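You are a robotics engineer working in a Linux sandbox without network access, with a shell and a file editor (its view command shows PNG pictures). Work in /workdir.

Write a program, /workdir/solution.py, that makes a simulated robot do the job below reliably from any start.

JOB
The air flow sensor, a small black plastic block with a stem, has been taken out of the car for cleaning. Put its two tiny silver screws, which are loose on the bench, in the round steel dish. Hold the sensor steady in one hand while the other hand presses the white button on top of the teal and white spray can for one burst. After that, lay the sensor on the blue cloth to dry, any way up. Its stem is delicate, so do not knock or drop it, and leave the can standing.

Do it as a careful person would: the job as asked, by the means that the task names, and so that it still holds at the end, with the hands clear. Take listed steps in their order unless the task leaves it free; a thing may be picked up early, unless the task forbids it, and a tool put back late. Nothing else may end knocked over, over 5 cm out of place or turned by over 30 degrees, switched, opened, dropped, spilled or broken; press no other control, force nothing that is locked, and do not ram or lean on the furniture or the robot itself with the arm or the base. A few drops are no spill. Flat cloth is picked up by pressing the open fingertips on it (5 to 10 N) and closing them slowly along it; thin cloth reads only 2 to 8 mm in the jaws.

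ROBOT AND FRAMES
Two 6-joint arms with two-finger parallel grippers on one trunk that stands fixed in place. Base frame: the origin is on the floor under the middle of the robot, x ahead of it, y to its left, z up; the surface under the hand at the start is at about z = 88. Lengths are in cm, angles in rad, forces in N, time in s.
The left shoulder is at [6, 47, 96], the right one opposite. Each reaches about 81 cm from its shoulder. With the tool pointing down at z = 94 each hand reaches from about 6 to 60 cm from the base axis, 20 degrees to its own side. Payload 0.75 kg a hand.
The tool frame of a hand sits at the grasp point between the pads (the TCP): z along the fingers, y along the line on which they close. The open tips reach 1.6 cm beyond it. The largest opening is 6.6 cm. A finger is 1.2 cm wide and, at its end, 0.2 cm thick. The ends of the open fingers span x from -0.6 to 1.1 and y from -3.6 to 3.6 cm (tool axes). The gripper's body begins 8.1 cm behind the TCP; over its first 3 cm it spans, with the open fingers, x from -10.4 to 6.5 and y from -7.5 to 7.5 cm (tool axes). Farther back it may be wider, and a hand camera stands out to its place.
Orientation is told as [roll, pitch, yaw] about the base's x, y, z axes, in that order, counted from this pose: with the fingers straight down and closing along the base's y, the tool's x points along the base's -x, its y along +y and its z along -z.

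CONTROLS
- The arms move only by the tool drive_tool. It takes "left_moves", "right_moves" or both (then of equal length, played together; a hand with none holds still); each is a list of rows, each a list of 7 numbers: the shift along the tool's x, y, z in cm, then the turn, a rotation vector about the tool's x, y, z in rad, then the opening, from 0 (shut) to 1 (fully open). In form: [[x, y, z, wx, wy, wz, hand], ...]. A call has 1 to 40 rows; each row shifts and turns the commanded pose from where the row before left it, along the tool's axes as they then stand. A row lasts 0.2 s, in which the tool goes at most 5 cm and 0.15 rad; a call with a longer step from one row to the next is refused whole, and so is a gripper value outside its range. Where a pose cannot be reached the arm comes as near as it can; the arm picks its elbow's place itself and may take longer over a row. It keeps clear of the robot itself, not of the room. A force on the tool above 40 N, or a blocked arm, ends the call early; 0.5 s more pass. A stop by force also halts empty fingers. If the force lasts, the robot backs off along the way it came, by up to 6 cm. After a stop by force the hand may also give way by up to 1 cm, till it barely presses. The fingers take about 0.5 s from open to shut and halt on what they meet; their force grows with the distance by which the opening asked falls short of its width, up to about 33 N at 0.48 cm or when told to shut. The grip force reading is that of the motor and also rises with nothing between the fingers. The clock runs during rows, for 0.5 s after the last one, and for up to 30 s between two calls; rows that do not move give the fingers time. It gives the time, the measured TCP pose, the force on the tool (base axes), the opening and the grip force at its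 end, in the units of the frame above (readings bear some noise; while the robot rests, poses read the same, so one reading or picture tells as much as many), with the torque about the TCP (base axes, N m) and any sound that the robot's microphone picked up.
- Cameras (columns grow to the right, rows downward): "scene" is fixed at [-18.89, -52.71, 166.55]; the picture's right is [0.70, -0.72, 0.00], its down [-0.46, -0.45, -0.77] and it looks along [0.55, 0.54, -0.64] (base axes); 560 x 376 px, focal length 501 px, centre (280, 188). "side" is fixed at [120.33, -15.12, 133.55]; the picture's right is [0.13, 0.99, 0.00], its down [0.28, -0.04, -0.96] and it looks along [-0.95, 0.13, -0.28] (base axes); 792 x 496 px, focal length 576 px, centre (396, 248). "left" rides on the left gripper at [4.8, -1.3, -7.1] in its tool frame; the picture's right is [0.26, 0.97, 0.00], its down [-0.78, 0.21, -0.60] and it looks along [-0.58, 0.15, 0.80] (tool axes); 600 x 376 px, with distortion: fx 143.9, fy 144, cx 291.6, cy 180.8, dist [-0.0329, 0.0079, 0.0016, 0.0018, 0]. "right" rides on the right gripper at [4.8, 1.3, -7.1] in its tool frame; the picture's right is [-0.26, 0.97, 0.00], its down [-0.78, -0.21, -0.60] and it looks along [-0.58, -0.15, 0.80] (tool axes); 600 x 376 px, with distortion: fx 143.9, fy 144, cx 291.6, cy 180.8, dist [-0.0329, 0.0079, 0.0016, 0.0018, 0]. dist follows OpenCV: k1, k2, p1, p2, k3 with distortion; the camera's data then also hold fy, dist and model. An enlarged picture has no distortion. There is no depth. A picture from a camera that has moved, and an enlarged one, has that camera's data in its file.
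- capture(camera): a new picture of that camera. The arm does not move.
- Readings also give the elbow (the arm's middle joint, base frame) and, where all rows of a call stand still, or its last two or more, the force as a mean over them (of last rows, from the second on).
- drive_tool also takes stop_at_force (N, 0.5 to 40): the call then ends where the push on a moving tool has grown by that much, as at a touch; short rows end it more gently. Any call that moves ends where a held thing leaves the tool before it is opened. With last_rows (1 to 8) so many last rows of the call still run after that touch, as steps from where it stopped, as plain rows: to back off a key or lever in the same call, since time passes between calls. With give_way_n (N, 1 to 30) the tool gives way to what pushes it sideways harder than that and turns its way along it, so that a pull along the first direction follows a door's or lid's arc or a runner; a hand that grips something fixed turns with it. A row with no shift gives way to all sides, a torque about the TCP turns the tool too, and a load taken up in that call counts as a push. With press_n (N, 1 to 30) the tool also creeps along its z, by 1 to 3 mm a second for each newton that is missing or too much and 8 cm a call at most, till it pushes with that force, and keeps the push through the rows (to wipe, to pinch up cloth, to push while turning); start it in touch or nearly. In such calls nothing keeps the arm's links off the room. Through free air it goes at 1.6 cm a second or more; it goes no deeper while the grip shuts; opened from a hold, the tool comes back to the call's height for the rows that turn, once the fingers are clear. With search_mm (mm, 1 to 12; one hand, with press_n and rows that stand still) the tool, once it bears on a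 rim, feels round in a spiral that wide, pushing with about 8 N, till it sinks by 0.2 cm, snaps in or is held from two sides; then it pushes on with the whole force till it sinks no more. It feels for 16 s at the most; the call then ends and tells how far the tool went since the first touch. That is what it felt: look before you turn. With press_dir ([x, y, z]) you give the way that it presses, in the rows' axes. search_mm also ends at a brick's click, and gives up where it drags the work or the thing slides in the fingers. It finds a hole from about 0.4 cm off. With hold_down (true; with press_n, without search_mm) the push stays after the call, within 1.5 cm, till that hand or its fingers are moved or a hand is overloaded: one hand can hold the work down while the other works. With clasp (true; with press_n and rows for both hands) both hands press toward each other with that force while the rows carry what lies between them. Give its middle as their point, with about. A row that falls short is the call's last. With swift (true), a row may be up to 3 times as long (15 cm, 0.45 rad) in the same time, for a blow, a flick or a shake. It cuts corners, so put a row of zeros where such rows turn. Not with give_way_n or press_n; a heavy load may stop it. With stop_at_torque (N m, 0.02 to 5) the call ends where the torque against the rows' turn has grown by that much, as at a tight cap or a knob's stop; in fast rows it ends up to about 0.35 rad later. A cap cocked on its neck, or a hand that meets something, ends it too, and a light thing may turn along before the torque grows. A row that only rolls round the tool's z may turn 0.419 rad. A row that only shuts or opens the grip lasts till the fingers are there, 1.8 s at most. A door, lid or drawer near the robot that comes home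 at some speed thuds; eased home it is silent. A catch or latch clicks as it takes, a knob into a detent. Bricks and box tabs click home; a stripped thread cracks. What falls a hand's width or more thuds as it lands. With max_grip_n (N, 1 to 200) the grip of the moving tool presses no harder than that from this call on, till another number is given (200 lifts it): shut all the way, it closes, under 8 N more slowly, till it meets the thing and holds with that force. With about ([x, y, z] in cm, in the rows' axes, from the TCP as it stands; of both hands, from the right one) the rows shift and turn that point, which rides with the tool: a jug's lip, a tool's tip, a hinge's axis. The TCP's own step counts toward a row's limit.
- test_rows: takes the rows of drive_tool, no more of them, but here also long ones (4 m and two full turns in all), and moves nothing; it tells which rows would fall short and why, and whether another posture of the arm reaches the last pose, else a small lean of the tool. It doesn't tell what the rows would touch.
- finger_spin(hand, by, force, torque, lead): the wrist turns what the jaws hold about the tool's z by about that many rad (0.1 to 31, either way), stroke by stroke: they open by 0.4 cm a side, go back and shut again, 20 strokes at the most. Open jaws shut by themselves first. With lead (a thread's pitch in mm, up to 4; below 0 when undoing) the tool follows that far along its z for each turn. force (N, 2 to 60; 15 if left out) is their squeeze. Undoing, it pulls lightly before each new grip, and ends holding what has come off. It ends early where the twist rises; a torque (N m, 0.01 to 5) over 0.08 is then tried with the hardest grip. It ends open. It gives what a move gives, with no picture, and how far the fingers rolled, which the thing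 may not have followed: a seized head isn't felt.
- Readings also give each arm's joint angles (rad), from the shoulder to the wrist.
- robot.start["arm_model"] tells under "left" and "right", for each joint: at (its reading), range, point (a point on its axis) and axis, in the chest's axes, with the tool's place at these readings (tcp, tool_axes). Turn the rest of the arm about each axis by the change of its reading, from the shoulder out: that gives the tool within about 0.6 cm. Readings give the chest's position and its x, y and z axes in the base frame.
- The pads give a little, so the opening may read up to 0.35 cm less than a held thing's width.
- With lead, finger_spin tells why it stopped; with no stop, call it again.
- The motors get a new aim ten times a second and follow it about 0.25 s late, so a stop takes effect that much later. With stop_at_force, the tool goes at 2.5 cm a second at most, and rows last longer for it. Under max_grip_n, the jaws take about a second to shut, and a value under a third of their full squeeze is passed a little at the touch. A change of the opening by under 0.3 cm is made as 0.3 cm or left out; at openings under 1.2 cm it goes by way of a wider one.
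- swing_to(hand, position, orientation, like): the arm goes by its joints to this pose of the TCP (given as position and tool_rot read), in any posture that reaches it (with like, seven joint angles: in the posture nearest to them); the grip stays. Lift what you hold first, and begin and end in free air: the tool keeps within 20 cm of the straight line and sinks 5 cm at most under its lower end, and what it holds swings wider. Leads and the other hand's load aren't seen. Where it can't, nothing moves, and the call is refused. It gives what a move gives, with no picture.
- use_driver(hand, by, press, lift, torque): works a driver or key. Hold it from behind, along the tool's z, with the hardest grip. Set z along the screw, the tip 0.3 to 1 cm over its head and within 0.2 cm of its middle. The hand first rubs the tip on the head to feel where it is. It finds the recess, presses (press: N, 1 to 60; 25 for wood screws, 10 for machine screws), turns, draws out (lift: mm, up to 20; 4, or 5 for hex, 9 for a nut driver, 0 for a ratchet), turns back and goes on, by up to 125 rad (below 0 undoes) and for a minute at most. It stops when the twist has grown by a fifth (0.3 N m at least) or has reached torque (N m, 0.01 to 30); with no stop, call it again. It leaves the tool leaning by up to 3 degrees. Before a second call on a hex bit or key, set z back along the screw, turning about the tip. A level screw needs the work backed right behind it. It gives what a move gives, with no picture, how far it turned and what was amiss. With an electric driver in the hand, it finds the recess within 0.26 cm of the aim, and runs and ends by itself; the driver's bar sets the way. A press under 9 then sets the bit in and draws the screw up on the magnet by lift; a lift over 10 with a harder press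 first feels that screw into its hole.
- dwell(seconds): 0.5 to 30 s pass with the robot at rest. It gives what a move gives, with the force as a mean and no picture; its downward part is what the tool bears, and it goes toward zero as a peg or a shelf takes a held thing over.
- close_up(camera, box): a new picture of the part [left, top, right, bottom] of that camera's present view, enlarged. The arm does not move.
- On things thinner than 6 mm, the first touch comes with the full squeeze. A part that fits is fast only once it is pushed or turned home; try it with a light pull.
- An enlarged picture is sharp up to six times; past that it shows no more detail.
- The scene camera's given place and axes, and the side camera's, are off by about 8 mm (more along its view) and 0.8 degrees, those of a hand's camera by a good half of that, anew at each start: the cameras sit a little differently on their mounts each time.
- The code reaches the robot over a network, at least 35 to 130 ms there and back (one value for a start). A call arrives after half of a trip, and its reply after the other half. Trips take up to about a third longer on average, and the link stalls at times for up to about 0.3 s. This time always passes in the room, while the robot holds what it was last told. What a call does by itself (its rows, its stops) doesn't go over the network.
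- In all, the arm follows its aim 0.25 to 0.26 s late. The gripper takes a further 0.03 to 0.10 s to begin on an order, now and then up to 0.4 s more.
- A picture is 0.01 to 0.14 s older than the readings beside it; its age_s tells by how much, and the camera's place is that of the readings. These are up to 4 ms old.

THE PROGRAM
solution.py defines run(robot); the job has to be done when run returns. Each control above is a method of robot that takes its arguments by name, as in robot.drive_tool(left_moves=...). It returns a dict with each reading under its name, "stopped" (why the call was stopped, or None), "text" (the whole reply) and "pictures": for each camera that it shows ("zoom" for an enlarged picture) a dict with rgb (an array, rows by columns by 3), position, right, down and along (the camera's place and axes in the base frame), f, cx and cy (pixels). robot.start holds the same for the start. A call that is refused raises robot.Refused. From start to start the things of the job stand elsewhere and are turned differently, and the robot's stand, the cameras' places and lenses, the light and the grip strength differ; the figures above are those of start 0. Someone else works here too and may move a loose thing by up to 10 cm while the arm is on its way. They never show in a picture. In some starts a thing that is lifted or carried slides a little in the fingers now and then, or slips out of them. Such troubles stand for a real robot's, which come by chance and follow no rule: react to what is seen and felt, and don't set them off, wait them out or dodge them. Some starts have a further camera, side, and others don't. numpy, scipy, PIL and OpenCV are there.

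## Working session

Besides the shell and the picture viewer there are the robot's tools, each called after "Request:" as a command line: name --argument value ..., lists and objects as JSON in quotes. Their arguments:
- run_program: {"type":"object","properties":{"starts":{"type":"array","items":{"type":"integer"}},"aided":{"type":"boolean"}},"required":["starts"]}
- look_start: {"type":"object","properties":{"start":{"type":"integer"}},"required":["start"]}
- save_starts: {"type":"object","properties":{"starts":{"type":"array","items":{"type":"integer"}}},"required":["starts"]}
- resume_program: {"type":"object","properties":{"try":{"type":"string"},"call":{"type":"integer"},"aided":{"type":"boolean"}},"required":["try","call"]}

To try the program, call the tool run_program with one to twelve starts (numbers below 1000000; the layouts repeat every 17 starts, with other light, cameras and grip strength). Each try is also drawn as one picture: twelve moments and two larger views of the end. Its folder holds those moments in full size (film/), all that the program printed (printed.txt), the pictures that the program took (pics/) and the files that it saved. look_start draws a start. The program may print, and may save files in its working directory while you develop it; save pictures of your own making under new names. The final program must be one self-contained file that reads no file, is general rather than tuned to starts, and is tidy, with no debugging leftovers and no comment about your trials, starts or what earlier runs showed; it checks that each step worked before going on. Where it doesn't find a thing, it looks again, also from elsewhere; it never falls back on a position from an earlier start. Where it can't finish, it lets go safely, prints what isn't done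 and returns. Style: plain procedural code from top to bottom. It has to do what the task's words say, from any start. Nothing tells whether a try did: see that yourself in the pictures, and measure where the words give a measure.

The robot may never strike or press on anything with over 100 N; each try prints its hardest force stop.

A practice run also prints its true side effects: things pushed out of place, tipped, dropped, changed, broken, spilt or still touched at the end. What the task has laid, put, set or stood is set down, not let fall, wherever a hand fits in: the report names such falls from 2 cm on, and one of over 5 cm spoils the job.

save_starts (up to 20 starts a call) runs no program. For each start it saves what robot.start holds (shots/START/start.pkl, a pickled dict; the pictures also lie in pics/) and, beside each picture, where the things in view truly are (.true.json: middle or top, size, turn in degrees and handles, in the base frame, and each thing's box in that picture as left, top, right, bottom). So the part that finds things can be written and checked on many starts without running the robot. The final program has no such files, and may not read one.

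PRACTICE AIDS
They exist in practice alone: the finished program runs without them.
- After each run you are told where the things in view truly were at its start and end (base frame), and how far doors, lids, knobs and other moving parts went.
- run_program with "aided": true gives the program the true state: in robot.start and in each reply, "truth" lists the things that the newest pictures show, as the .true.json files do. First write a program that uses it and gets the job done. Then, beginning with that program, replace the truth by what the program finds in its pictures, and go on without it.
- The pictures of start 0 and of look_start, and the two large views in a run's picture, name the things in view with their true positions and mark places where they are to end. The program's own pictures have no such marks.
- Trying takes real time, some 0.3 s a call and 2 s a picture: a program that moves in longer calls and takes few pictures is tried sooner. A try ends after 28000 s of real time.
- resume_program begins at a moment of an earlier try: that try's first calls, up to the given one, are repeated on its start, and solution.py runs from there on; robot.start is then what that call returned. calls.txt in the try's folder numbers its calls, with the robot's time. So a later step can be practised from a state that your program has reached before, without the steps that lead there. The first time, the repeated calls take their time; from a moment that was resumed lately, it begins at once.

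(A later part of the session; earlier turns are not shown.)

Request:
run_program --starts '[0,1,2,3,4,5]' --aided true

```text
start 0: the program ran to its end; ended at 298 s after 184 calls; force stops 0; side effects: none; picture: runs/015_start0/film.png
truly, at the start (base frame, cm): cross-head screw middle [26.1, -5.8, 88.9], turned -79.0 degrees; steel parts dish middle [52.2, 12.6, 90.1], turned 128.0 degrees; cross-head screw middle [37.7, 1.0, 88.9], turned -1.0 degrees; air flow sensor middle [31.7, -29.6, 91.0], turned -43.0 degrees; spray button middle [37.0, -13.0, 107.3], slid to -0.0 (shut 0.0, open 0.3); shop cloth middle [53.0, -16.0, 88.1], its own corners [[42.1, -7.2, 88.1], [44.3, -26.9, 88.1], [64.0, -24.9, 88.3], [61.9, -5.0, 88.1]], 100% lying open; cross-head screwdriver middle [42.9, -56.8, 89.3], turned -82.0 degrees; torch middle [50.7, -58.0, 90.2], turned -78.0 degrees; sensor cleaner can middle [37.0, -13.0, 97.1], turned -90.0 degrees; data key middle [58.1, 30.0, 90.7], slid to -0.0 (shut 0.0, open 0.2); read key middle [61.1, 31.7, 90.7], slid to -0.0 (shut 0.0, open 0.2); pliers middle [62.5, -50.0, 88.8], turned 80.0 degrees; erase key middle [61.1, 28.3, 90.7], slid to -0.0 (shut 0.0, open 0.2); fault code reader middle [62.3, 30.0, 89.1], turned -90.0 degrees
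truly, at the end (base frame, cm): steel parts dish middle [52.2, 12.6, 90.1], turned 128.0 degrees; cross-head screw middle [53.9, 11.5, 89.7], turned 29.0 degrees; air flow sensor middle [54.3, -15.2, 89.5], turned -167.0 degrees; spray button middle [37.0, -13.0, 107.3], slid to -0.0 (shut 0.0, open 0.3); shop cloth middle [53.0, -16.0, 88.1], its own corners [[42.1, -7.2, 88.1], [44.2, -26.9, 88.1], [64.0, -24.9, 88.3], [61.9, -5.1, 88.1]], 100% lying open; cross-head screwdriver middle [42.9, -56.8, 89.3], turned -82.0 degrees; torch middle [50.7, -58.0, 90.2], turned -78.0 degrees; sensor cleaner can middle [37.0, -13.0, 97.1], turned -90.0 degrees; data key middle [58.1, 30.0, 90.7], slid to -0.0 (shut 0.0, open 0.2); pliers middle [62.5, -50.0, 88.8], turned 80.0 degrees; read key middle [61.1, 31.7, 90.7], slid to -0.0 (shut 0.0, open 0.2); erase key middle [61.1, 28.3, 90.7], slid to -0.0 (shut 0.0, open 0.2)
truly, parts that move: spray button slides from 0 (shut) to 3 (open) mm: -0 at the start, -0 to 2.7 on the way, -0 at the end; data key slides from 0 (shut) to 2 (open) mm: -0 at the start, -0 to -0 on the way, -0 at the end; read key slides from 0 (shut) to 2 (open) mm: -0 at the start, -0 to -0 on the way, -0 at the end; erase key slides from 0 (shut) to 2 (open) mm: -0 at the start, -0 to -0 on the way, -0 at the end

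start 1: the program ran to its end; ended at 276 s after 171 calls; force stops 0; side effects: none; picture: runs/015_start1/film.png
truly, at the start (base frame, cm): cross-head screw middle [23.5, 11.7, 88.9], turned -117.0 degrees; steel parts dish middle [51.8, 10.6, 90.1], turned -162.0 degrees; cross-head screw middle [33.0, 2.2, 88.9], turned -34.0 degrees; air flow sensor middle [29.4, -32.3, 91.0], turned -57.0 degrees; spray button middle [37.0, -13.0, 107.3], slid to -0.0 (shut 0.0, open 0.3); shop cloth middle [53.0, -16.0, 88.1], its own corners [[42.1, -7.2, 88.1], [44.3, -26.9, 88.1], [64.0, -24.9, 88.3], [61.9, -5.0, 88.1]], 100% lying open; cross-head screwdriver middle [45.9, -56.8, 89.3], turned -82.0 degrees; torch middle [53.7, -58.0, 90.2], turned -78.0 degrees; sensor cleaner can middle [37.0, -13.0, 97.1], turned -90.0 degrees; data key middle [58.1, 30.0, 90.7], slid to -0.0 (shut 0.0, open 0.2); read key middle [61.1, 31.7, 90.7], slid to -0.0 (shut 0.0, open 0.2); erase key middle [61.1, 28.3, 90.7], slid to -0.0 (shut 0.0, open 0.2); fault code reader middle [62.3, 30.0, 89.1], turned -90.0 degrees
truly, at the end (base frame, cm): cross-head screw middle [53.5, 9.9, 89.7], turned -134.0 degrees; steel parts dish middle [51.8, 10.6, 90.1], turned -162.0 degrees; cross-head screw middle [51.4, 11.8, 89.7], turned -100.0 degrees; air flow sensor middle [53.7, -17.7, 89.6], turned -165.0 degrees; spray button middle [37.0, -13.0, 107.3], slid to -0.0 (shut 0.0, open 0.3); shop cloth middle [53.0, -16.0, 88.1], its own corners [[42.1, -7.2, 88.1], [44.3, -26.9, 88.1], [64.0, -24.8, 88.3], [61.9, -5.0, 88.1]], 100% lying open; cross-head screwdriver middle [45.9, -56.8, 89.3], turned -82.0 degrees; torch middle [53.7, -58.0, 90.2], turned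 -78.0 degrees; sensor cleaner can middle [37.0, -13.0, 97.1], turned -90.0 degrees; data key middle [58.1, 30.0, 90.7], slid to -0.0 (shut 0.0, open 0.2); read key middle [61.1, 31.7, 90.7], slid to -0.0 (shut 0.0, open 0.2); erase key middle [61.1, 28.3, 90.7], slid to -0.0 (shut 0.0, open 0.2); fault code reader middle [62.3, 30.0, 89.1], turned -90.0 degrees
truly, parts that move: spray button slides from 0 (shut) to 3 (open) mm: -0 at the start, -0 to 2.5 on the way, -0 at the end; data key slides from 0 (shut) to 2 (open) mm: -0 at the start, -0 to -0 on the way, -0 at the end; read key slides from 0 (shut) to 2 (open) mm: -0 at the start, -0 to -0 on the way, -0 at the end; erase key slides from 0 (shut) to 2 (open) mm: -0 at the start, -0 to -0 on the way, -0 at the end

start 2: the program ran to its end; ended at 312 s after 186 calls; force stops 0; side effects: none; picture: runs/015_start2/film.png
truly, at the start (base frame, cm): cross-head screw middle [32.5, -3.7, 88.9], turned 36.0 degrees; steel parts dish middle [64.6, 10.9, 90.1], turned -95.0 degrees; cross-head screw middle [38.4, 8.7, 88.9], turned -12.0 degrees; air flow sensor middle [51.9, -33.0, 91.0], turned 59.0 degrees; spray button middle [37.0, -13.0, 107.3], slid to -0.0 (shut 0.0, open 0.3); shop cloth middle [53.0, -16.0, 88.1], its own corners [[42.1, -7.2, 88.1], [44.3, -26.9, 88.1], [64.0, -24.9, 88.3], [61.9, -5.0, 88.1]], 100% lying open; sensor cleaner can middle [37.0, -13.0, 97.1], turned -90.0 degrees; data key middle [58.1, 30.0, 90.7], slid to -0.0 (shut 0.0, open 0.2); cross-head screwdriver middle [58.7, -56.8, 89.3], turned -82.0 degrees; read key middle [61.1, 31.7, 90.7], slid to -0.0 (shut 0.0, open 0.2); erase key middle [61.1, 28.3, 90.7], slid to -0.0 (shut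 0.0, open 0.2); fault code reader middle [62.3, 30.0, 89.1], turned -90.0 degrees
truly, at the end (base frame, cm): steel parts dish middle [64.6, 10.9, 90.1], turned -95.0 degrees; cross-head screw middle [63.6, 11.0, 89.7], turned -112.0 degrees; air flow sensor middle [53.7, -14.1, 89.6], turned -160.0 degrees; spray button middle [37.0, -13.0, 107.3], slid to -0.0 (shut 0.0, open 0.3); shop cloth middle [53.0, -16.0, 88.1], its own corners [[42.1, -7.2, 88.1], [44.3, -26.9, 88.1], [64.0, -24.8, 88.3], [61.9, -5.0, 88.1]], 100% lying open; sensor cleaner can middle [37.0, -13.0, 97.1], turned -90.0 degrees; data key middle [58.1, 30.0, 90.7], slid to -0.0 (shut 0.0, open 0.2); cross-head screwdriver middle [58.7, -56.8, 89.3], turned -82.0 degrees; read key middle [61.1, 31.7, 90.7], slid to -0.0 (shut 0.0, open 0.2); erase key middle [61.1, 28.3, 90.7], slid to -0.0 (shut 0.0, open 0.2)
truly, parts that move: spray button slides from 0 (shut) to 3 (open) mm: -0 at the start, -0 to 2.3 on the way, -0 at the end; data key slides from 0 (shut) to 2 (open) mm: -0 at the start, -0 to -0 on the way, -0 at the end; read key slides from 0 (shut) to 2 (open) mm: -0 at the start, -0 to -0 on the way, -0 at the end; erase key slides from 0 (shut) to 2 (open) mm: -0 at the start, -0 to -0 on the way, -0 at the end

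start 3: the program ran to its end; ended at 797 s after 360 calls; force stops 0; side effects: none; picture: runs/015_start3/film.png
truly, at the start (base frame, cm): cross-head screw middle [31.4, -8.8, 88.9], turned 77.0 degrees; steel parts dish middle [53.1, 15.9, 90.1], turned 108.0 degrees; cross-head screw middle [30.7, 9.1, 88.9], turned -122.0 degrees; air flow sensor middle [38.1, -25.6, 91.0], turned -86.0 degrees; spray button middle [37.0, -8.0, 107.3], slid to -0.0 (shut 0.0, open 0.3); shop cloth middle [53.0, -11.0, 88.1], its own corners [[42.1, -2.2, 88.1], [44.3, -21.9, 88.1], [64.0, -19.9, 88.3], [61.9, 0.0, 88.1]], 100% lying open; cross-head screwdriver middle [44.8, -51.8, 89.3], turned -82.0 degrees; torch middle [52.6, -53.0, 90.2], turned -78.0 degrees; data key middle [58.1, 35.0, 90.7], slid to -0.0 (shut 0.0, open 0.2); read key middle [61.1, 36.7, 90.7], slid to -0.0 (shut 0.0, open 0.2); erase key middle [61.1, 33.3, 90.7], slid to -0.0 (shut 0.0, open 0.2); fault code reader middle [62.3, 35.0, 89.1], turned -90.0 degrees; sensor cleaner can middle [37.0, -8.0, 97.1], turned -90.0 degrees; pliers middle [64.4, -45.0, 88.8], turned 80.0 degrees
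truly, at the end (base frame, cm): cross-head screw middle [31.4, -8.8, 88.9], turned 77.0 degrees; steel parts dish middle [53.1, 15.9, 90.1], turned 108.0 degrees; cross-head screw middle [53.6, 15.7, 89.7], turned -111.0 degrees; air flow sensor middle [38.1, -25.6, 91.0], turned -86.0 degrees; spray button middle [37.0, -8.0, 107.3], slid to -0.0 (shut 0.0, open 0.3); shop cloth middle [53.0, -11.0, 88.1], its own corners [[42.1, -2.2, 88.1], [44.3, -21.9, 88.1], [64.0, -19.9, 88.3], [61.9, 0.0, 88.1]], 100% lying open; cross-head screwdriver middle [44.8, -51.8, 89.3], turned -82.0 degrees; torch middle [52.6, -53.0, 90.2], turned -78.0 degrees; data key middle [58.1, 35.0, 90.7], slid to -0.0 (shut 0.0, open 0.2); read key middle [61.1, 36.7, 90.7], slid to -0.0 (shut 0.0, open 0.2); erase key middle [61.1, 33.3, 90.7], slid to -0.0 (shut 0.0, open 0.2); fault code reader middle [62.3, 35.0, 89.1], turned -90.0 degrees; sensor cleaner can middle [37.0, -8.0, 97.1], turned -90.0 degrees; pliers middle [64.4, -45.0, 88.8], turned 80.0 degrees
truly, parts that move: spray button slides from 0 (shut) to 3 (open) mm: -0 at the start, -0 to -0 on the way, -0 at the end; data key slides from 0 (shut) to 2 (open) mm: -0 at the start, -0 to -0 on the way, -0 at the end; read key slides from 0 (shut) to 2 (open) mm: -0 at the start, -0 to -0 on the way, -0 at the end; erase key slides from 0 (shut) to 2 (open) mm: -0 at the start, -0 to -0 on the way, -0 at the end

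start 4: the program ran to its end; ended at 319 s after 201 calls; force stops 0; side effects: none; picture: runs/015_start4/film.png
truly, at the start (base frame, cm): steel parts dish middle [61.3, 8.8, 90.1], turned -174.0 degrees; cross-head screw middle [35.9, 16.5, 88.9], turned -22.0 degrees; air flow sensor middle [31.5, -27.5, 91.0], turned 21.0 degrees; spray button middle [37.0, -13.0, 107.3], slid to -0.0 (shut 0.0, open 0.3); shop cloth middle [53.0, -16.0, 88.1], its own corners [[42.1, -7.2, 88.1], [44.3, -26.9, 88.1], [64.0, -24.9, 88.3], [61.9, -5.0, 88.1]], 100% lying open; sensor cleaner can middle [37.0, -13.0, 97.1], turned -90.0 degrees; cross-head screwdriver middle [54.2, -59.8, 89.3], turned -82.0 degrees; data key middle [58.1, 30.0, 90.7], slid to -0.0 (shut 0.0, open 0.2); read key middle [61.1, 31.7, 90.7], slid to -0.0 (shut 0.0, open 0.2); erase key middle [61.1, 28.3, 90.7], slid to -0.0 (shut 0.0, open 0.2); torch middle [62.0, -61.0, 90.2], turned -78.0 degrees; fault code reader middle [62.3, 30.0, 89.1], turned -90.0 degrees
truly, at the end (base frame, cm): steel parts dish middle [61.3, 8.8, 90.1], turned -174.0 degrees; cross-head screw middle [60.4, 9.4, 89.7], turned 40.0 degrees; air flow sensor middle [54.5, -15.2, 89.6], turned -145.0 degrees; spray button middle [37.0, -13.0, 107.3], slid to -0.0 (shut 0.0, open 0.3); shop cloth middle [53.0, -16.0, 88.1], its own corners [[42.1, -7.1, 88.1], [44.2, -26.9, 88.1], [64.0, -24.8, 88.3], [61.9, -5.0, 88.1]], 100% lying open; sensor cleaner can middle [37.0, -13.0, 97.1], turned -90.0 degrees; cross-head screwdriver middle [54.2, -59.8, 89.3], turned -82.0 degrees; data key middle [58.1, 30.0, 90.7], slid to -0.0 (shut 0.0, open 0.2); read key middle [61.1, 31.7, 90.7], slid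 to -0.0 (shut 0.0, open 0.2); torch middle [62.0, -61.0, 90.2], turned -78.0 degrees; erase key middle [61.1, 28.3, 90.7], slid to -0.0 (shut 0.0, open 0.2)
truly, parts that move: spray button slides from 0 (shut) to 3 (open) mm: -0 at the start, -0 to 2.2 on the way, -0 at the end; data key slides from 0 (shut) to 2 (open) mm: -0 at the start, -0 to -0 on the way, -0 at the end; read key slides from 0 (shut) to 2 (open) mm: -0 at the start, -0 to -0 on the way, -0 at the end; erase key slides from 0 (shut) to 2 (open) mm: -0 at the start, -0 to -0 on the way, -0 at the end

start 5: the program ran to its end; ended at 123 s after 80 calls; force stops 0; side effects: none; picture: runs/015_start5/film.png
truly, at the start (base frame, cm): cross-head screw middle [31.1, -3.5, 88.9], turned -3.0 degrees; steel parts dish middle [61.3, -0.6, 90.1], turned 19.0 degrees; cross-head screw middle [39.9, -11.4, 88.9], turned 166.0 degrees; air flow sensor middle [43.3, -35.3, 91.0], turned 127.0 degrees; spray button middle [42.0, -18.0, 107.3], slid to -0.0 (shut 0.0, open 0.3); shop cloth middle [58.0, -21.0, 88.1], its own corners [[47.1, -12.2, 88.1], [49.3, -31.9, 88.1], [69.0, -29.9, 88.3], [66.9, -10.0, 88.1]], 100% lying open; sensor cleaner can middle [42.0, -18.0, 97.1], turned -90.0 degrees
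truly, at the end (base frame, cm): cross-head screw middle [31.1, -3.5, 88.9], turned -3.0 degrees; steel parts dish middle [61.3, -0.6, 90.1], turned 19.0 degrees; cross-head screw middle [58.9, 0.8, 89.7], turned 143.0 degrees; air flow sensor middle [43.3, -35.3, 91.0], turned 127.0 degrees; spray button middle [42.0, -18.0, 107.3], slid to -0.0 (shut 0.0, open 0.3); shop cloth middle [58.0, -21.0, 88.1], its own corners [[47.1, -12.2, 88.1], [49.3, -31.9, 88.1], [69.0, -29.9, 88.3], [66.9, -10.0, 88.1]], 100% lying open; sensor cleaner can middle [42.0, -18.0, 97.1], turned -90.0 degrees
truly, parts that move: spray button slides from 0 (shut) to 3 (open) mm: -0 at the start, -0 to -0 on the way, -0 at the end; data key slides from 0 (shut) to 2 (open) mm: -0 at the start, -0 to -0 on the way, -0 at the end; erase key slides from 0 (shut) to 2 (open) mm: -0 at the start, -0 to -0 on the way, -0 at the end; read key slides from 0 (shut) to 2 (open) mm: -0 at the start, -0 to -0 on the way, -0 at the end
```

```bash
cd /workdir/dev && python3 rep.py 015
```

```text
015_start0 m0.77 | m0.7 | g25 | in dish 1 | g72 | g74 | in dish 2 | nozzle [-1.   -0.09  0.  ] | CLICK[153] | b55/1.00 | b43/0.95 | touch [ 0.23  0.16 -0.02] | b54/0.98 | The job is done. | END calls 184 time 298.2 cpu 95 | press [-0.09  0.09 -1.2 ] 3.8 True
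015_start1 m0.71 | m0.75 | g18 | in dish 1 | g55 | in dish 2 | nozzle [-0.99 -0.11  0.  ] | CLICK[141] | b52/1.00 | b41/0.99 | touch [ 0.17  0.05 -0.05] | b50/1.00 | The job is done. | END calls 171 time 276.2 cpu 73 | press [ 0.13  0.17 -1.16] 3.84 True
015_start2 m0.66 | m0.81 | m0.69 | g34 | in dish 1 | g80 | in dish 2 | nozzle [-1.   -0.07  0.  ] | CLICK[154] | b33/0.98 | b39/0.96 | touch [-0.01  0.28 -0.19] | b57/1.00 | The job is done. | END calls 186 time 311.5 cpu 106 | press [-0.06  0.25 -1.32] 4.68 True
015_start3 m0.86 | m0.74 | g25 | in dish 1 | g71 | 
   !!80 the screw is not where it was seen. | g97 | 
   !!110 the way to the screw has to be planned anew. | g127 | 
   !!136 the screw is not where it was seen. | g153 | 
   !!162 the screw is not where it was seen. | g178 | 
   !!187 the screw is not where it was seen. | g203 | 
   !!212 the screw is not where it was seen. | g229 | 
   !!238 the screw is not where it was seen. | g255 | 
   !!263 the screw is not where it was seen. | g280 | 
   !!289 the screw is not where it was seen. | g306 | 
   !!315 the screw is not where it was seen. | g332 | 
   !!341 the screw is not where it was seen. | 
   !!360 only 1 of the screws could be found and taken. | Not done: putting the screws in the dish, spraying the sensor, laying the sensor on the cloth. | END calls 360 time 783.1 cpu 501 | 
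015_start4 m0.73 | m0.78 | g28 | in dish 1 | g75 | in dish 2 | nozzle [-1.   -0.06  0.  ] | CLICK[168] | b28/0.96 | b38/0.92 | touch [ 0.27  0.14 -0.22] | b57/1.00 | The job is done. | END calls 201 time 319.2 cpu 101 | press [-0.1   0.04 -1.22] 4.78 True
015_start5 m0.71 | m0.84 | g25 | in dish 1 | 
   !!59 the dish is out of reach. | 
   !!59 the dish is out of reach. | 
   !!80 only 1 of the screws could be found and taken. | Not done: putting the screws in the dish, spraying the sensor, laying the sensor on the cloth. | END calls 80 time 109.8 cpu 67 | 
```

```bash
cd /workdir/dev; ls; wc -l *.py; cat motion.py
```

```text
build.sh
calls.py
common.py
dv.py
ed.py
exp1.py
exp2.py
exp3.py
exp4.py
exp5.py
exp6.py
exphead.py
finding.py
jan.py
job.py
kin.py
lib0.py
looking.py
m.png
m0.png
m1.png
m2.png
mont.py
motion.py
old
overlay.py
planning.py
rep.py
rest.py
sens0.py
sensfit.py
shapes.py
shim.py
t1.py
t10.py
t11.py
t12.py
t13.py
t14.py
t15.py
t16.py
t17.py
t18.py
t19.py
t2.py
t20.py
t21.py
t22.py
t23.py
t24.py
t25.py
t26.py
t3.py
t4.py
t5.py
t6.py
t7.py
t8.py
t9.py
truepose.py
vision.py
vision_old.py
vw.py
    12 calls.py
     8 common.py
    26 dv.py
     8 ed.py
    66 exp1.py
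    44 exp2.py
    11 exp3.py
    18 exp4.py
    16 exp5.py
    12 exp6.py
    25 exphead.py
   174 finding.py
    15 jan.py
   457 job.py
    28 kin.py
    57 lib0.py
    85 looking.py
    14 mont.py
   269 motion.py
    28 overlay.py
   161 planning.py
    20 rep.py
     7 rest.py
    14 sens0.py
    64 sensfit.py
    54 shapes.py
    38 shim.py
    13 t1.py
    13 t10.py
    20 t11.py
    24 t12.py
     8 t13.py
    10 t14.py
    20 t15.py
    15 t16.py
    35 t17.py
    13 t18.py
     5 t19.py
    15 t2.py
    15 t20.py
     6 t21.py
    11 t22.py
    18 t23.py
     6 t24.py
     9 t25.py
     4 t26.py
    31 t3.py
    17 t4.py
    15 t5.py
    31 t6.py
    14 t7.py
    19 t8.py
    32 t9.py
    38 truepose.py
   141 vision.py
    68 vision_old.py
    19 vw.py
  2416 total
import numpy as np
import cv2
from scipy import ndimage
from scipy.spatial.transform import Rotation

BENCH, CLUTTER = 88.0, 2.0
HANDS = ("left", "right")
MIRROR = {"left": -1, "right": 1}
UPPER_ARM, FOREARM, HAND, ELBOW_BEND = 30.59, 30.0, 19.97, 0.1958
JOINT_LOW = np.array([-2.9, -1.7, 0.72, -2.9, 0.25, -2.95])
JOINT_HIGH = np.array([2.9, 1.15, 3.0, 2.9, 2.13, 2.95])
JOINT_FRICTION = np.array([0.003, 0.019, 0.009, 0.005, 0.005, 0.005])
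FULL_OPENING, TIP, PAD = 6.6, 1.6, 0.25
DOWN = np.diag([-1.0, 1.0, -1.0])
UP = np.array([0.0, 0.0, 1.0])
DISH_FLOOR, DISH_RIM, DISH_RADIUS = 1.35, 4.2, 7.5
arms = {}
cameras = {}
things = {}


class Setback(Exception):
    """A step did not go as planned."""


def turn_x(a):
    return np.array([[1, 0, 0], [0, np.cos(a), -np.sin(a)], [0, np.sin(a), np.cos(a)]])


def turn_y(a):
    return np.array([[np.cos(a), 0, np.sin(a)], [0, 1, 0], [-np.sin(a), 0, np.cos(a)]])


def turn_z(a):
    return np.array([[np.cos(a), -np.sin(a), 0], [np.sin(a), np.cos(a), 0], [0, 0, 1]])


def turn_by(vector):
    return Rotation.from_rotvec(vector).as_matrix()


def turn_between(a, b):
    return Rotation.from_matrix(a.T @ b).as_rotvec()


def pointing(heading, tilt):
    return turn_z(heading) @ turn_y(-tilt) @ DOWN


def other_hand(hand):
    return HANDS[1 - HANDS.index(hand)]


def middle_of(thing):
    return thing["place"] + thing["axes"] @ thing["shape"]["middle"]


def shoulder(hand):
    return np.array([6.0, -47.0 * MIRROR[hand], 96.0])


def heading_to(hand, point):
    return np.arctan2(point[1] - shoulder(hand)[1], point[0] - shoulder(hand)[0])


def links(hand, q):
    s = MIRROR[hand]
    waist = turn_z(s * q[0])
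    elbow = shoulder(hand) + UPPER_ARM * (waist @ turn_y(q[1] + ELBOW_BEND))[:, 2]
    forearm = waist @ turn_y(q[1] + q[2])
    wrist = elbow + FOREARM * forearm[:, 2]
    axes = forearm @ turn_z(s * q[3]) @ turn_y(q[4]) @ turn_z(s * q[5])
    return elbow, wrist, wrist + HAND * axes[:, 2], axes


def tool_pose(hand, q):
    return links(hand, q)[2:]


def joints_for(hand, place, axes):
    s = MIRROR[hand]
    d = place - HAND * axes[:, 2] - shoulder(hand)
    c = (d @ d - UPPER_ARM ** 2 - FOREARM ** 2) / (2 * UPPER_ARM * FOREARM)
    bend = np.arccos(np.clip(c, -1, 1))
    lean = np.arctan2(np.hypot(d[0], d[1]), d[2]) - np.arctan2(FOREARM * np.sin(bend), UPPER_ARM + FOREARM * np.cos(bend))
    heading = np.arctan2(d[1], d[0])
    m = (turn_z(heading) @ turn_y(lean + bend)).T @ axes
    return np.array([s * heading, lean - ELBOW_BEND, bend + ELBOW_BEND, s * np.arctan2(m[1, 2], m[0, 2]),
                     np.arccos(np.clip(m[2, 2], -1, 1)), s * np.arctan2(m[2, 1], -m[2, 0])])


def joint_room(q):
    return min((q - JOINT_LOW).min(), (JOINT_HIGH - q).min())


FINGER_TIP = np.array([[0.75, 0.08, TIP], [-0.25, 0.08, TIP], [0.75, 0.21, TIP], [-0.25, 0.21, TIP]])
FINGER_ROOT = np.array([[0.55, 0.08, -4.4], [-1.6, 0.22, -4.4], [1.97, 2.79, -4.4], [-1.6, 2.79, -4.4]])
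FINGER_BALLS = np.vstack([np.c_[np.linspace(FINGER_TIP, FINGER_ROOT, 7).reshape(-1, 3), np.full(28, 0.2)],
                          [[1.0, 1.7, -5.5, 1.6], [-0.6, 1.7, -5.5, 1.6]]])
BODY_BALLS = np.array([[0, y, -8.3, 2.7] for y in (-5.4, -2.7, 0, 2.7, 5.4)]
                      + [[4.8, 0, -9.3, 2.3], [-7.0, 0, -11.6, 2.8], [-9.0, 0, -10.6, 2.8],
                         [0, 0, -12.5, 3.6], [0, 0, -16, 4.2], [0, 0, -20, 4.0]])


def arm_balls(hand, q, width):
    """Balls that fill the arm: centres, radii, and which of them belong to the fingers and their load."""
    elbow, wrist, place, axes = links(hand, q)
    finger = FINGER_BALLS + [0, width / 2, 0, 0]
    balls = [finger, finger * [1, -1, 1, 1]]
    held = arms[hand]["held"]
    if held:
        balls.append(np.c_[held["shape"]["balls"][:, :3] @ held["axes"].T + held["place"], held["shape"]["balls"][:, 3]])
    tool = np.vstack(balls + [BODY_BALLS])
    forearm = wrist + np.linspace(0.15, 1, 7)[:, None] * (elbow - wrist)
    radii = np.r_[tool[:, 3], np.full(7, 4.0)]
    return np.vstack([tool[:, :3] @ axes.T + place, forearm]), radii, np.arange(len(radii)) < len(tool) - len(BODY_BALLS)


def clearance(hand, q, width, touching=None):
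    """The least gap to the known things and the other arm. Unless the hand is to touch something, it also stays over low clutter."""
    points, radii, fingers = arm_balls(hand, q, width)
    heights = points[:, 2] - arms[hand]["level"]
    gaps = [np.where(fingers, np.inf, heights) if touching else heights - (CLUTTER if "can" in things else BUTTON_TOP)]
    for name, thing in things.items():
        if name != touching and "shape" in thing:
            r = np.hypot(*(points - middle_of(thing))[:, :2].T)
            gaps += [np.hypot(np.maximum(0, np.maximum(r - outer, inner - r)), np.maximum(0, heights - top))
                     for inner, outer, top in thing["shape"]["bulk"]]
    other = other_hand(hand)
    there, sizes, _ = arm_balls(other, arms[other]["q"], arms[other]["width"])
    gaps.append((np.linalg.norm(points[:, None] - there, axis=2) - sizes).min(1) - 1.0)
    return (np.min(gaps, 0) - radii).min()


def roominess(hand, place, axes, back, width, touching=None, least=0.6):
    """How well a pose suits the arm, together with the way to it from place + back."""
    path = [joints_for(hand, place + share * back, axes) for share in (0, 0.5, 1)]
    room = min(joint_room(q) for q in path)
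    gap = min(clearance(hand, q, width, touching) for q in path) if room > 0 else 0
    if gap < least:
        return -np.inf
    return 3 * np.log(min(gap, least + 3.5)) + 5 * min(room, 0.35) - 0.4 * abs(path[0][3]) - 0.3 * abs(path[0][5])


def best_of(options, what):
    """The rest of the option whose first entry is highest."""
    best = max(options, key=lambda option: option[0], default=[-np.inf])
    if best[0] == -np.inf:
        raise Setback(f"no room to {what}")
    return best[1:]


def note(reply):
    for hand in HANDS:
        arm = arms[hand]
        arm["q"] = np.array(reply[hand + "_joint angles"])[[0, 1, 3, 4, 5, 6]]
        arm["place"] = np.array(reply[hand + "_position"])
        arm["axes"] = Rotation.from_euler("xyz", reply[hand + "_tool_rot"]).as_matrix() @ DOWN
        arm["width"] = reply[hand + "_gripper_width"]


def wake_arms(robot):
    for hand in HANDS:
        arms[hand] = {"sag": np.array([0, -0.01, 0, 0, 0, 0.0]), "opening": 1.0, "mount": np.zeros(3),
                      "level": BENCH, "held": None, "clicked": False}
    note(robot.start)
    for hand in HANDS:
        arms[hand]["aim"] = arms[hand]["home"] = joints_for(hand, arms[hand]["place"], arms[hand]["axes"])


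def drive(robot, hand, aims, openings=None, **options):
    """Leads the arm through the joint angles, one row for each."""
    arm = arms[hand]
    openings = [arm["opening"]] * len(aims) if openings is None else openings
    for first in range(0, len(aims), 40):
        poses = [tool_pose(hand, q) for q in [arm["aim"], *aims[first:first + 40]]]
        rows = [[float(v) for v in (*(r0.T @ (p1 - p0)), *turn_between(r0, r1), opening)]
                for (p0, r0), (p1, r1), opening in zip(poses, poses[1:], openings[first:])]
        reply = robot.drive_tool(**{hand + "_moves": rows}, **options)
        note(reply)
        arm["aim"], arm["opening"] = aims[first + len(rows) - 1], rows[-1][6]
        arm["clicked"] |= "click" in reply["text"]
        if reply["stopped"]:
            arm["aim"] = arm["q"] + arm["sag"]
            raise Setback(f"the {hand} arm was stopped: {reply['stopped']}")


def steps_between(hand, q0, q1, pace):
    poses = [tool_pose(hand, q) for q in np.linspace(q0, q1, 7)]
    shift = max(np.linalg.norm(b[0] - a[0]) for a, b in zip(poses, poses[1:]))
    turn = max(np.linalg.norm(turn_between(a[1], b[1])) for a, b in zip(poses, poses[1:]))
    count = int(np.ceil(6 * max(shift / pace, turn / min(0.12, 0.06 * pace), 1e-3)))
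    return list(np.linspace(q0, q1, count + 1)[1:])


def follow(robot, hand, path, pace=3.0):
    """Aims ahead of the path by the joints' sag and friction. The lead for friction ends with the move, or the arm creeps on."""
    arm = arms[hand]
    aims, q = [arm["aim"]], arm["q"]
    for goal in path:
        way = np.sign(goal - q) * (np.abs(goal - q) > 0.002)
        lead = arm["sag"] + way * JOINT_FRICTION
        aims += steps_between(hand, aims[-1], q + lead, 3.0)
        aims += steps_between(hand, aims[-1], goal + lead, pace)
        q = goal
    drive(robot, hand, aims[1:] + [aims[-1], q + arm["sag"]])
    arm["sag"] = arm["sag"] + q - arm["q"]


def reach(robot, hand, place, axes, pace=1.5, within=0.2):
    goal = joints_for(hand, place, axes)
    for _ in range(4):
        follow(robot, hand, [goal], pace)
        if np.linalg.norm(arms[hand]["place"] - place) < within:
            break


def set_fingers(robot, hand, width, rows=1, **options):
    arm = arms[hand]
    openings = list(np.linspace(arm["opening"], width / FULL_OPENING, rows + 1)[1:]) + [width / FULL_OPENING] * 2
    drive(robot, hand, [arm["aim"]] * len(openings), openings, **options)


def sink(robot, hand, depths):
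    """Lowers the tool step by step. After each, tells how far it lags behind."""
    arm, lag = arms[hand], 0.0
    place, axes = tool_pose(hand, arm["q"])
    height, friction = arm["place"][2], JOINT_FRICTION * np.sign(joints_for(hand, place - UP, axes) - arm["q"])
    for asked in depths:
        lead = arm["sag"] + friction * np.clip(1.2 - lag / 4, 0, 1)
        drive(robot, hand, [joints_for(hand, place - asked * UP, axes) + lead] * 2)
        lag = arm["place"][2] - height + asked
        yield lag


def shift(robot, hand, by, pace=1.5):
    place, axes = tool_pose(hand, arms[hand]["q"])
    goal = joints_for(hand, place + by, axes)
    follow(robot, hand, [np.clip(goal, JOINT_LOW - 0.05, JOINT_HIGH + 0.02)], pace)


def path_clearance(hand, path, width):
    return min(clearance(hand, q, width) for a, b in zip(path, path[1:])
               for q in np.linspace(a, b, int(np.abs(b - a)[:5].max() / 0.04 + abs(b - a)[5] / 0.2) + 2))


def travel(robot, hand, goal):
    """Goes to the joint angles through free air, over and round what is in the way."""
    arm = arms[hand]
    start, width = arm["q"], arm["width"]
    wanted = min(3.5, clearance(hand, start, width) - 0.3, clearance(hand, goal, width) - 0.3)
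    paths = [[start, goal]]
    for lift, back in [(lift, back) for lift in (0, 4, 9, 15, 22, 30) for back in (0, 8, 16)][1:]:
        raised = []
        for q in (start, goal):
            place, axes = tool_pose(hand, q)
            place = place + turn_z(heading_to(hand, place)) @ [-back, 0, lift]
            raised.append(np.clip(joints_for(hand, place, axes), JOINT_LOW, JOINT_HIGH))
        paths += [[start, raised[1], goal], [start, raised[0], goal], [start, *raised, goal]]
    for path in paths:
        if path_clearance(hand, path, width) >= wanted:
            return follow(robot, hand, path[1:], 2.0 if arm["held"] else 3.0)
    raise Setback(f"no clear way for the {hand} arm")


def park(robot, hand):
    arm = arms[hand]
    if np.abs(arm["q"] - arm["home"]).max() > 0.15:
        travel(robot, hand, arm["home"])
```

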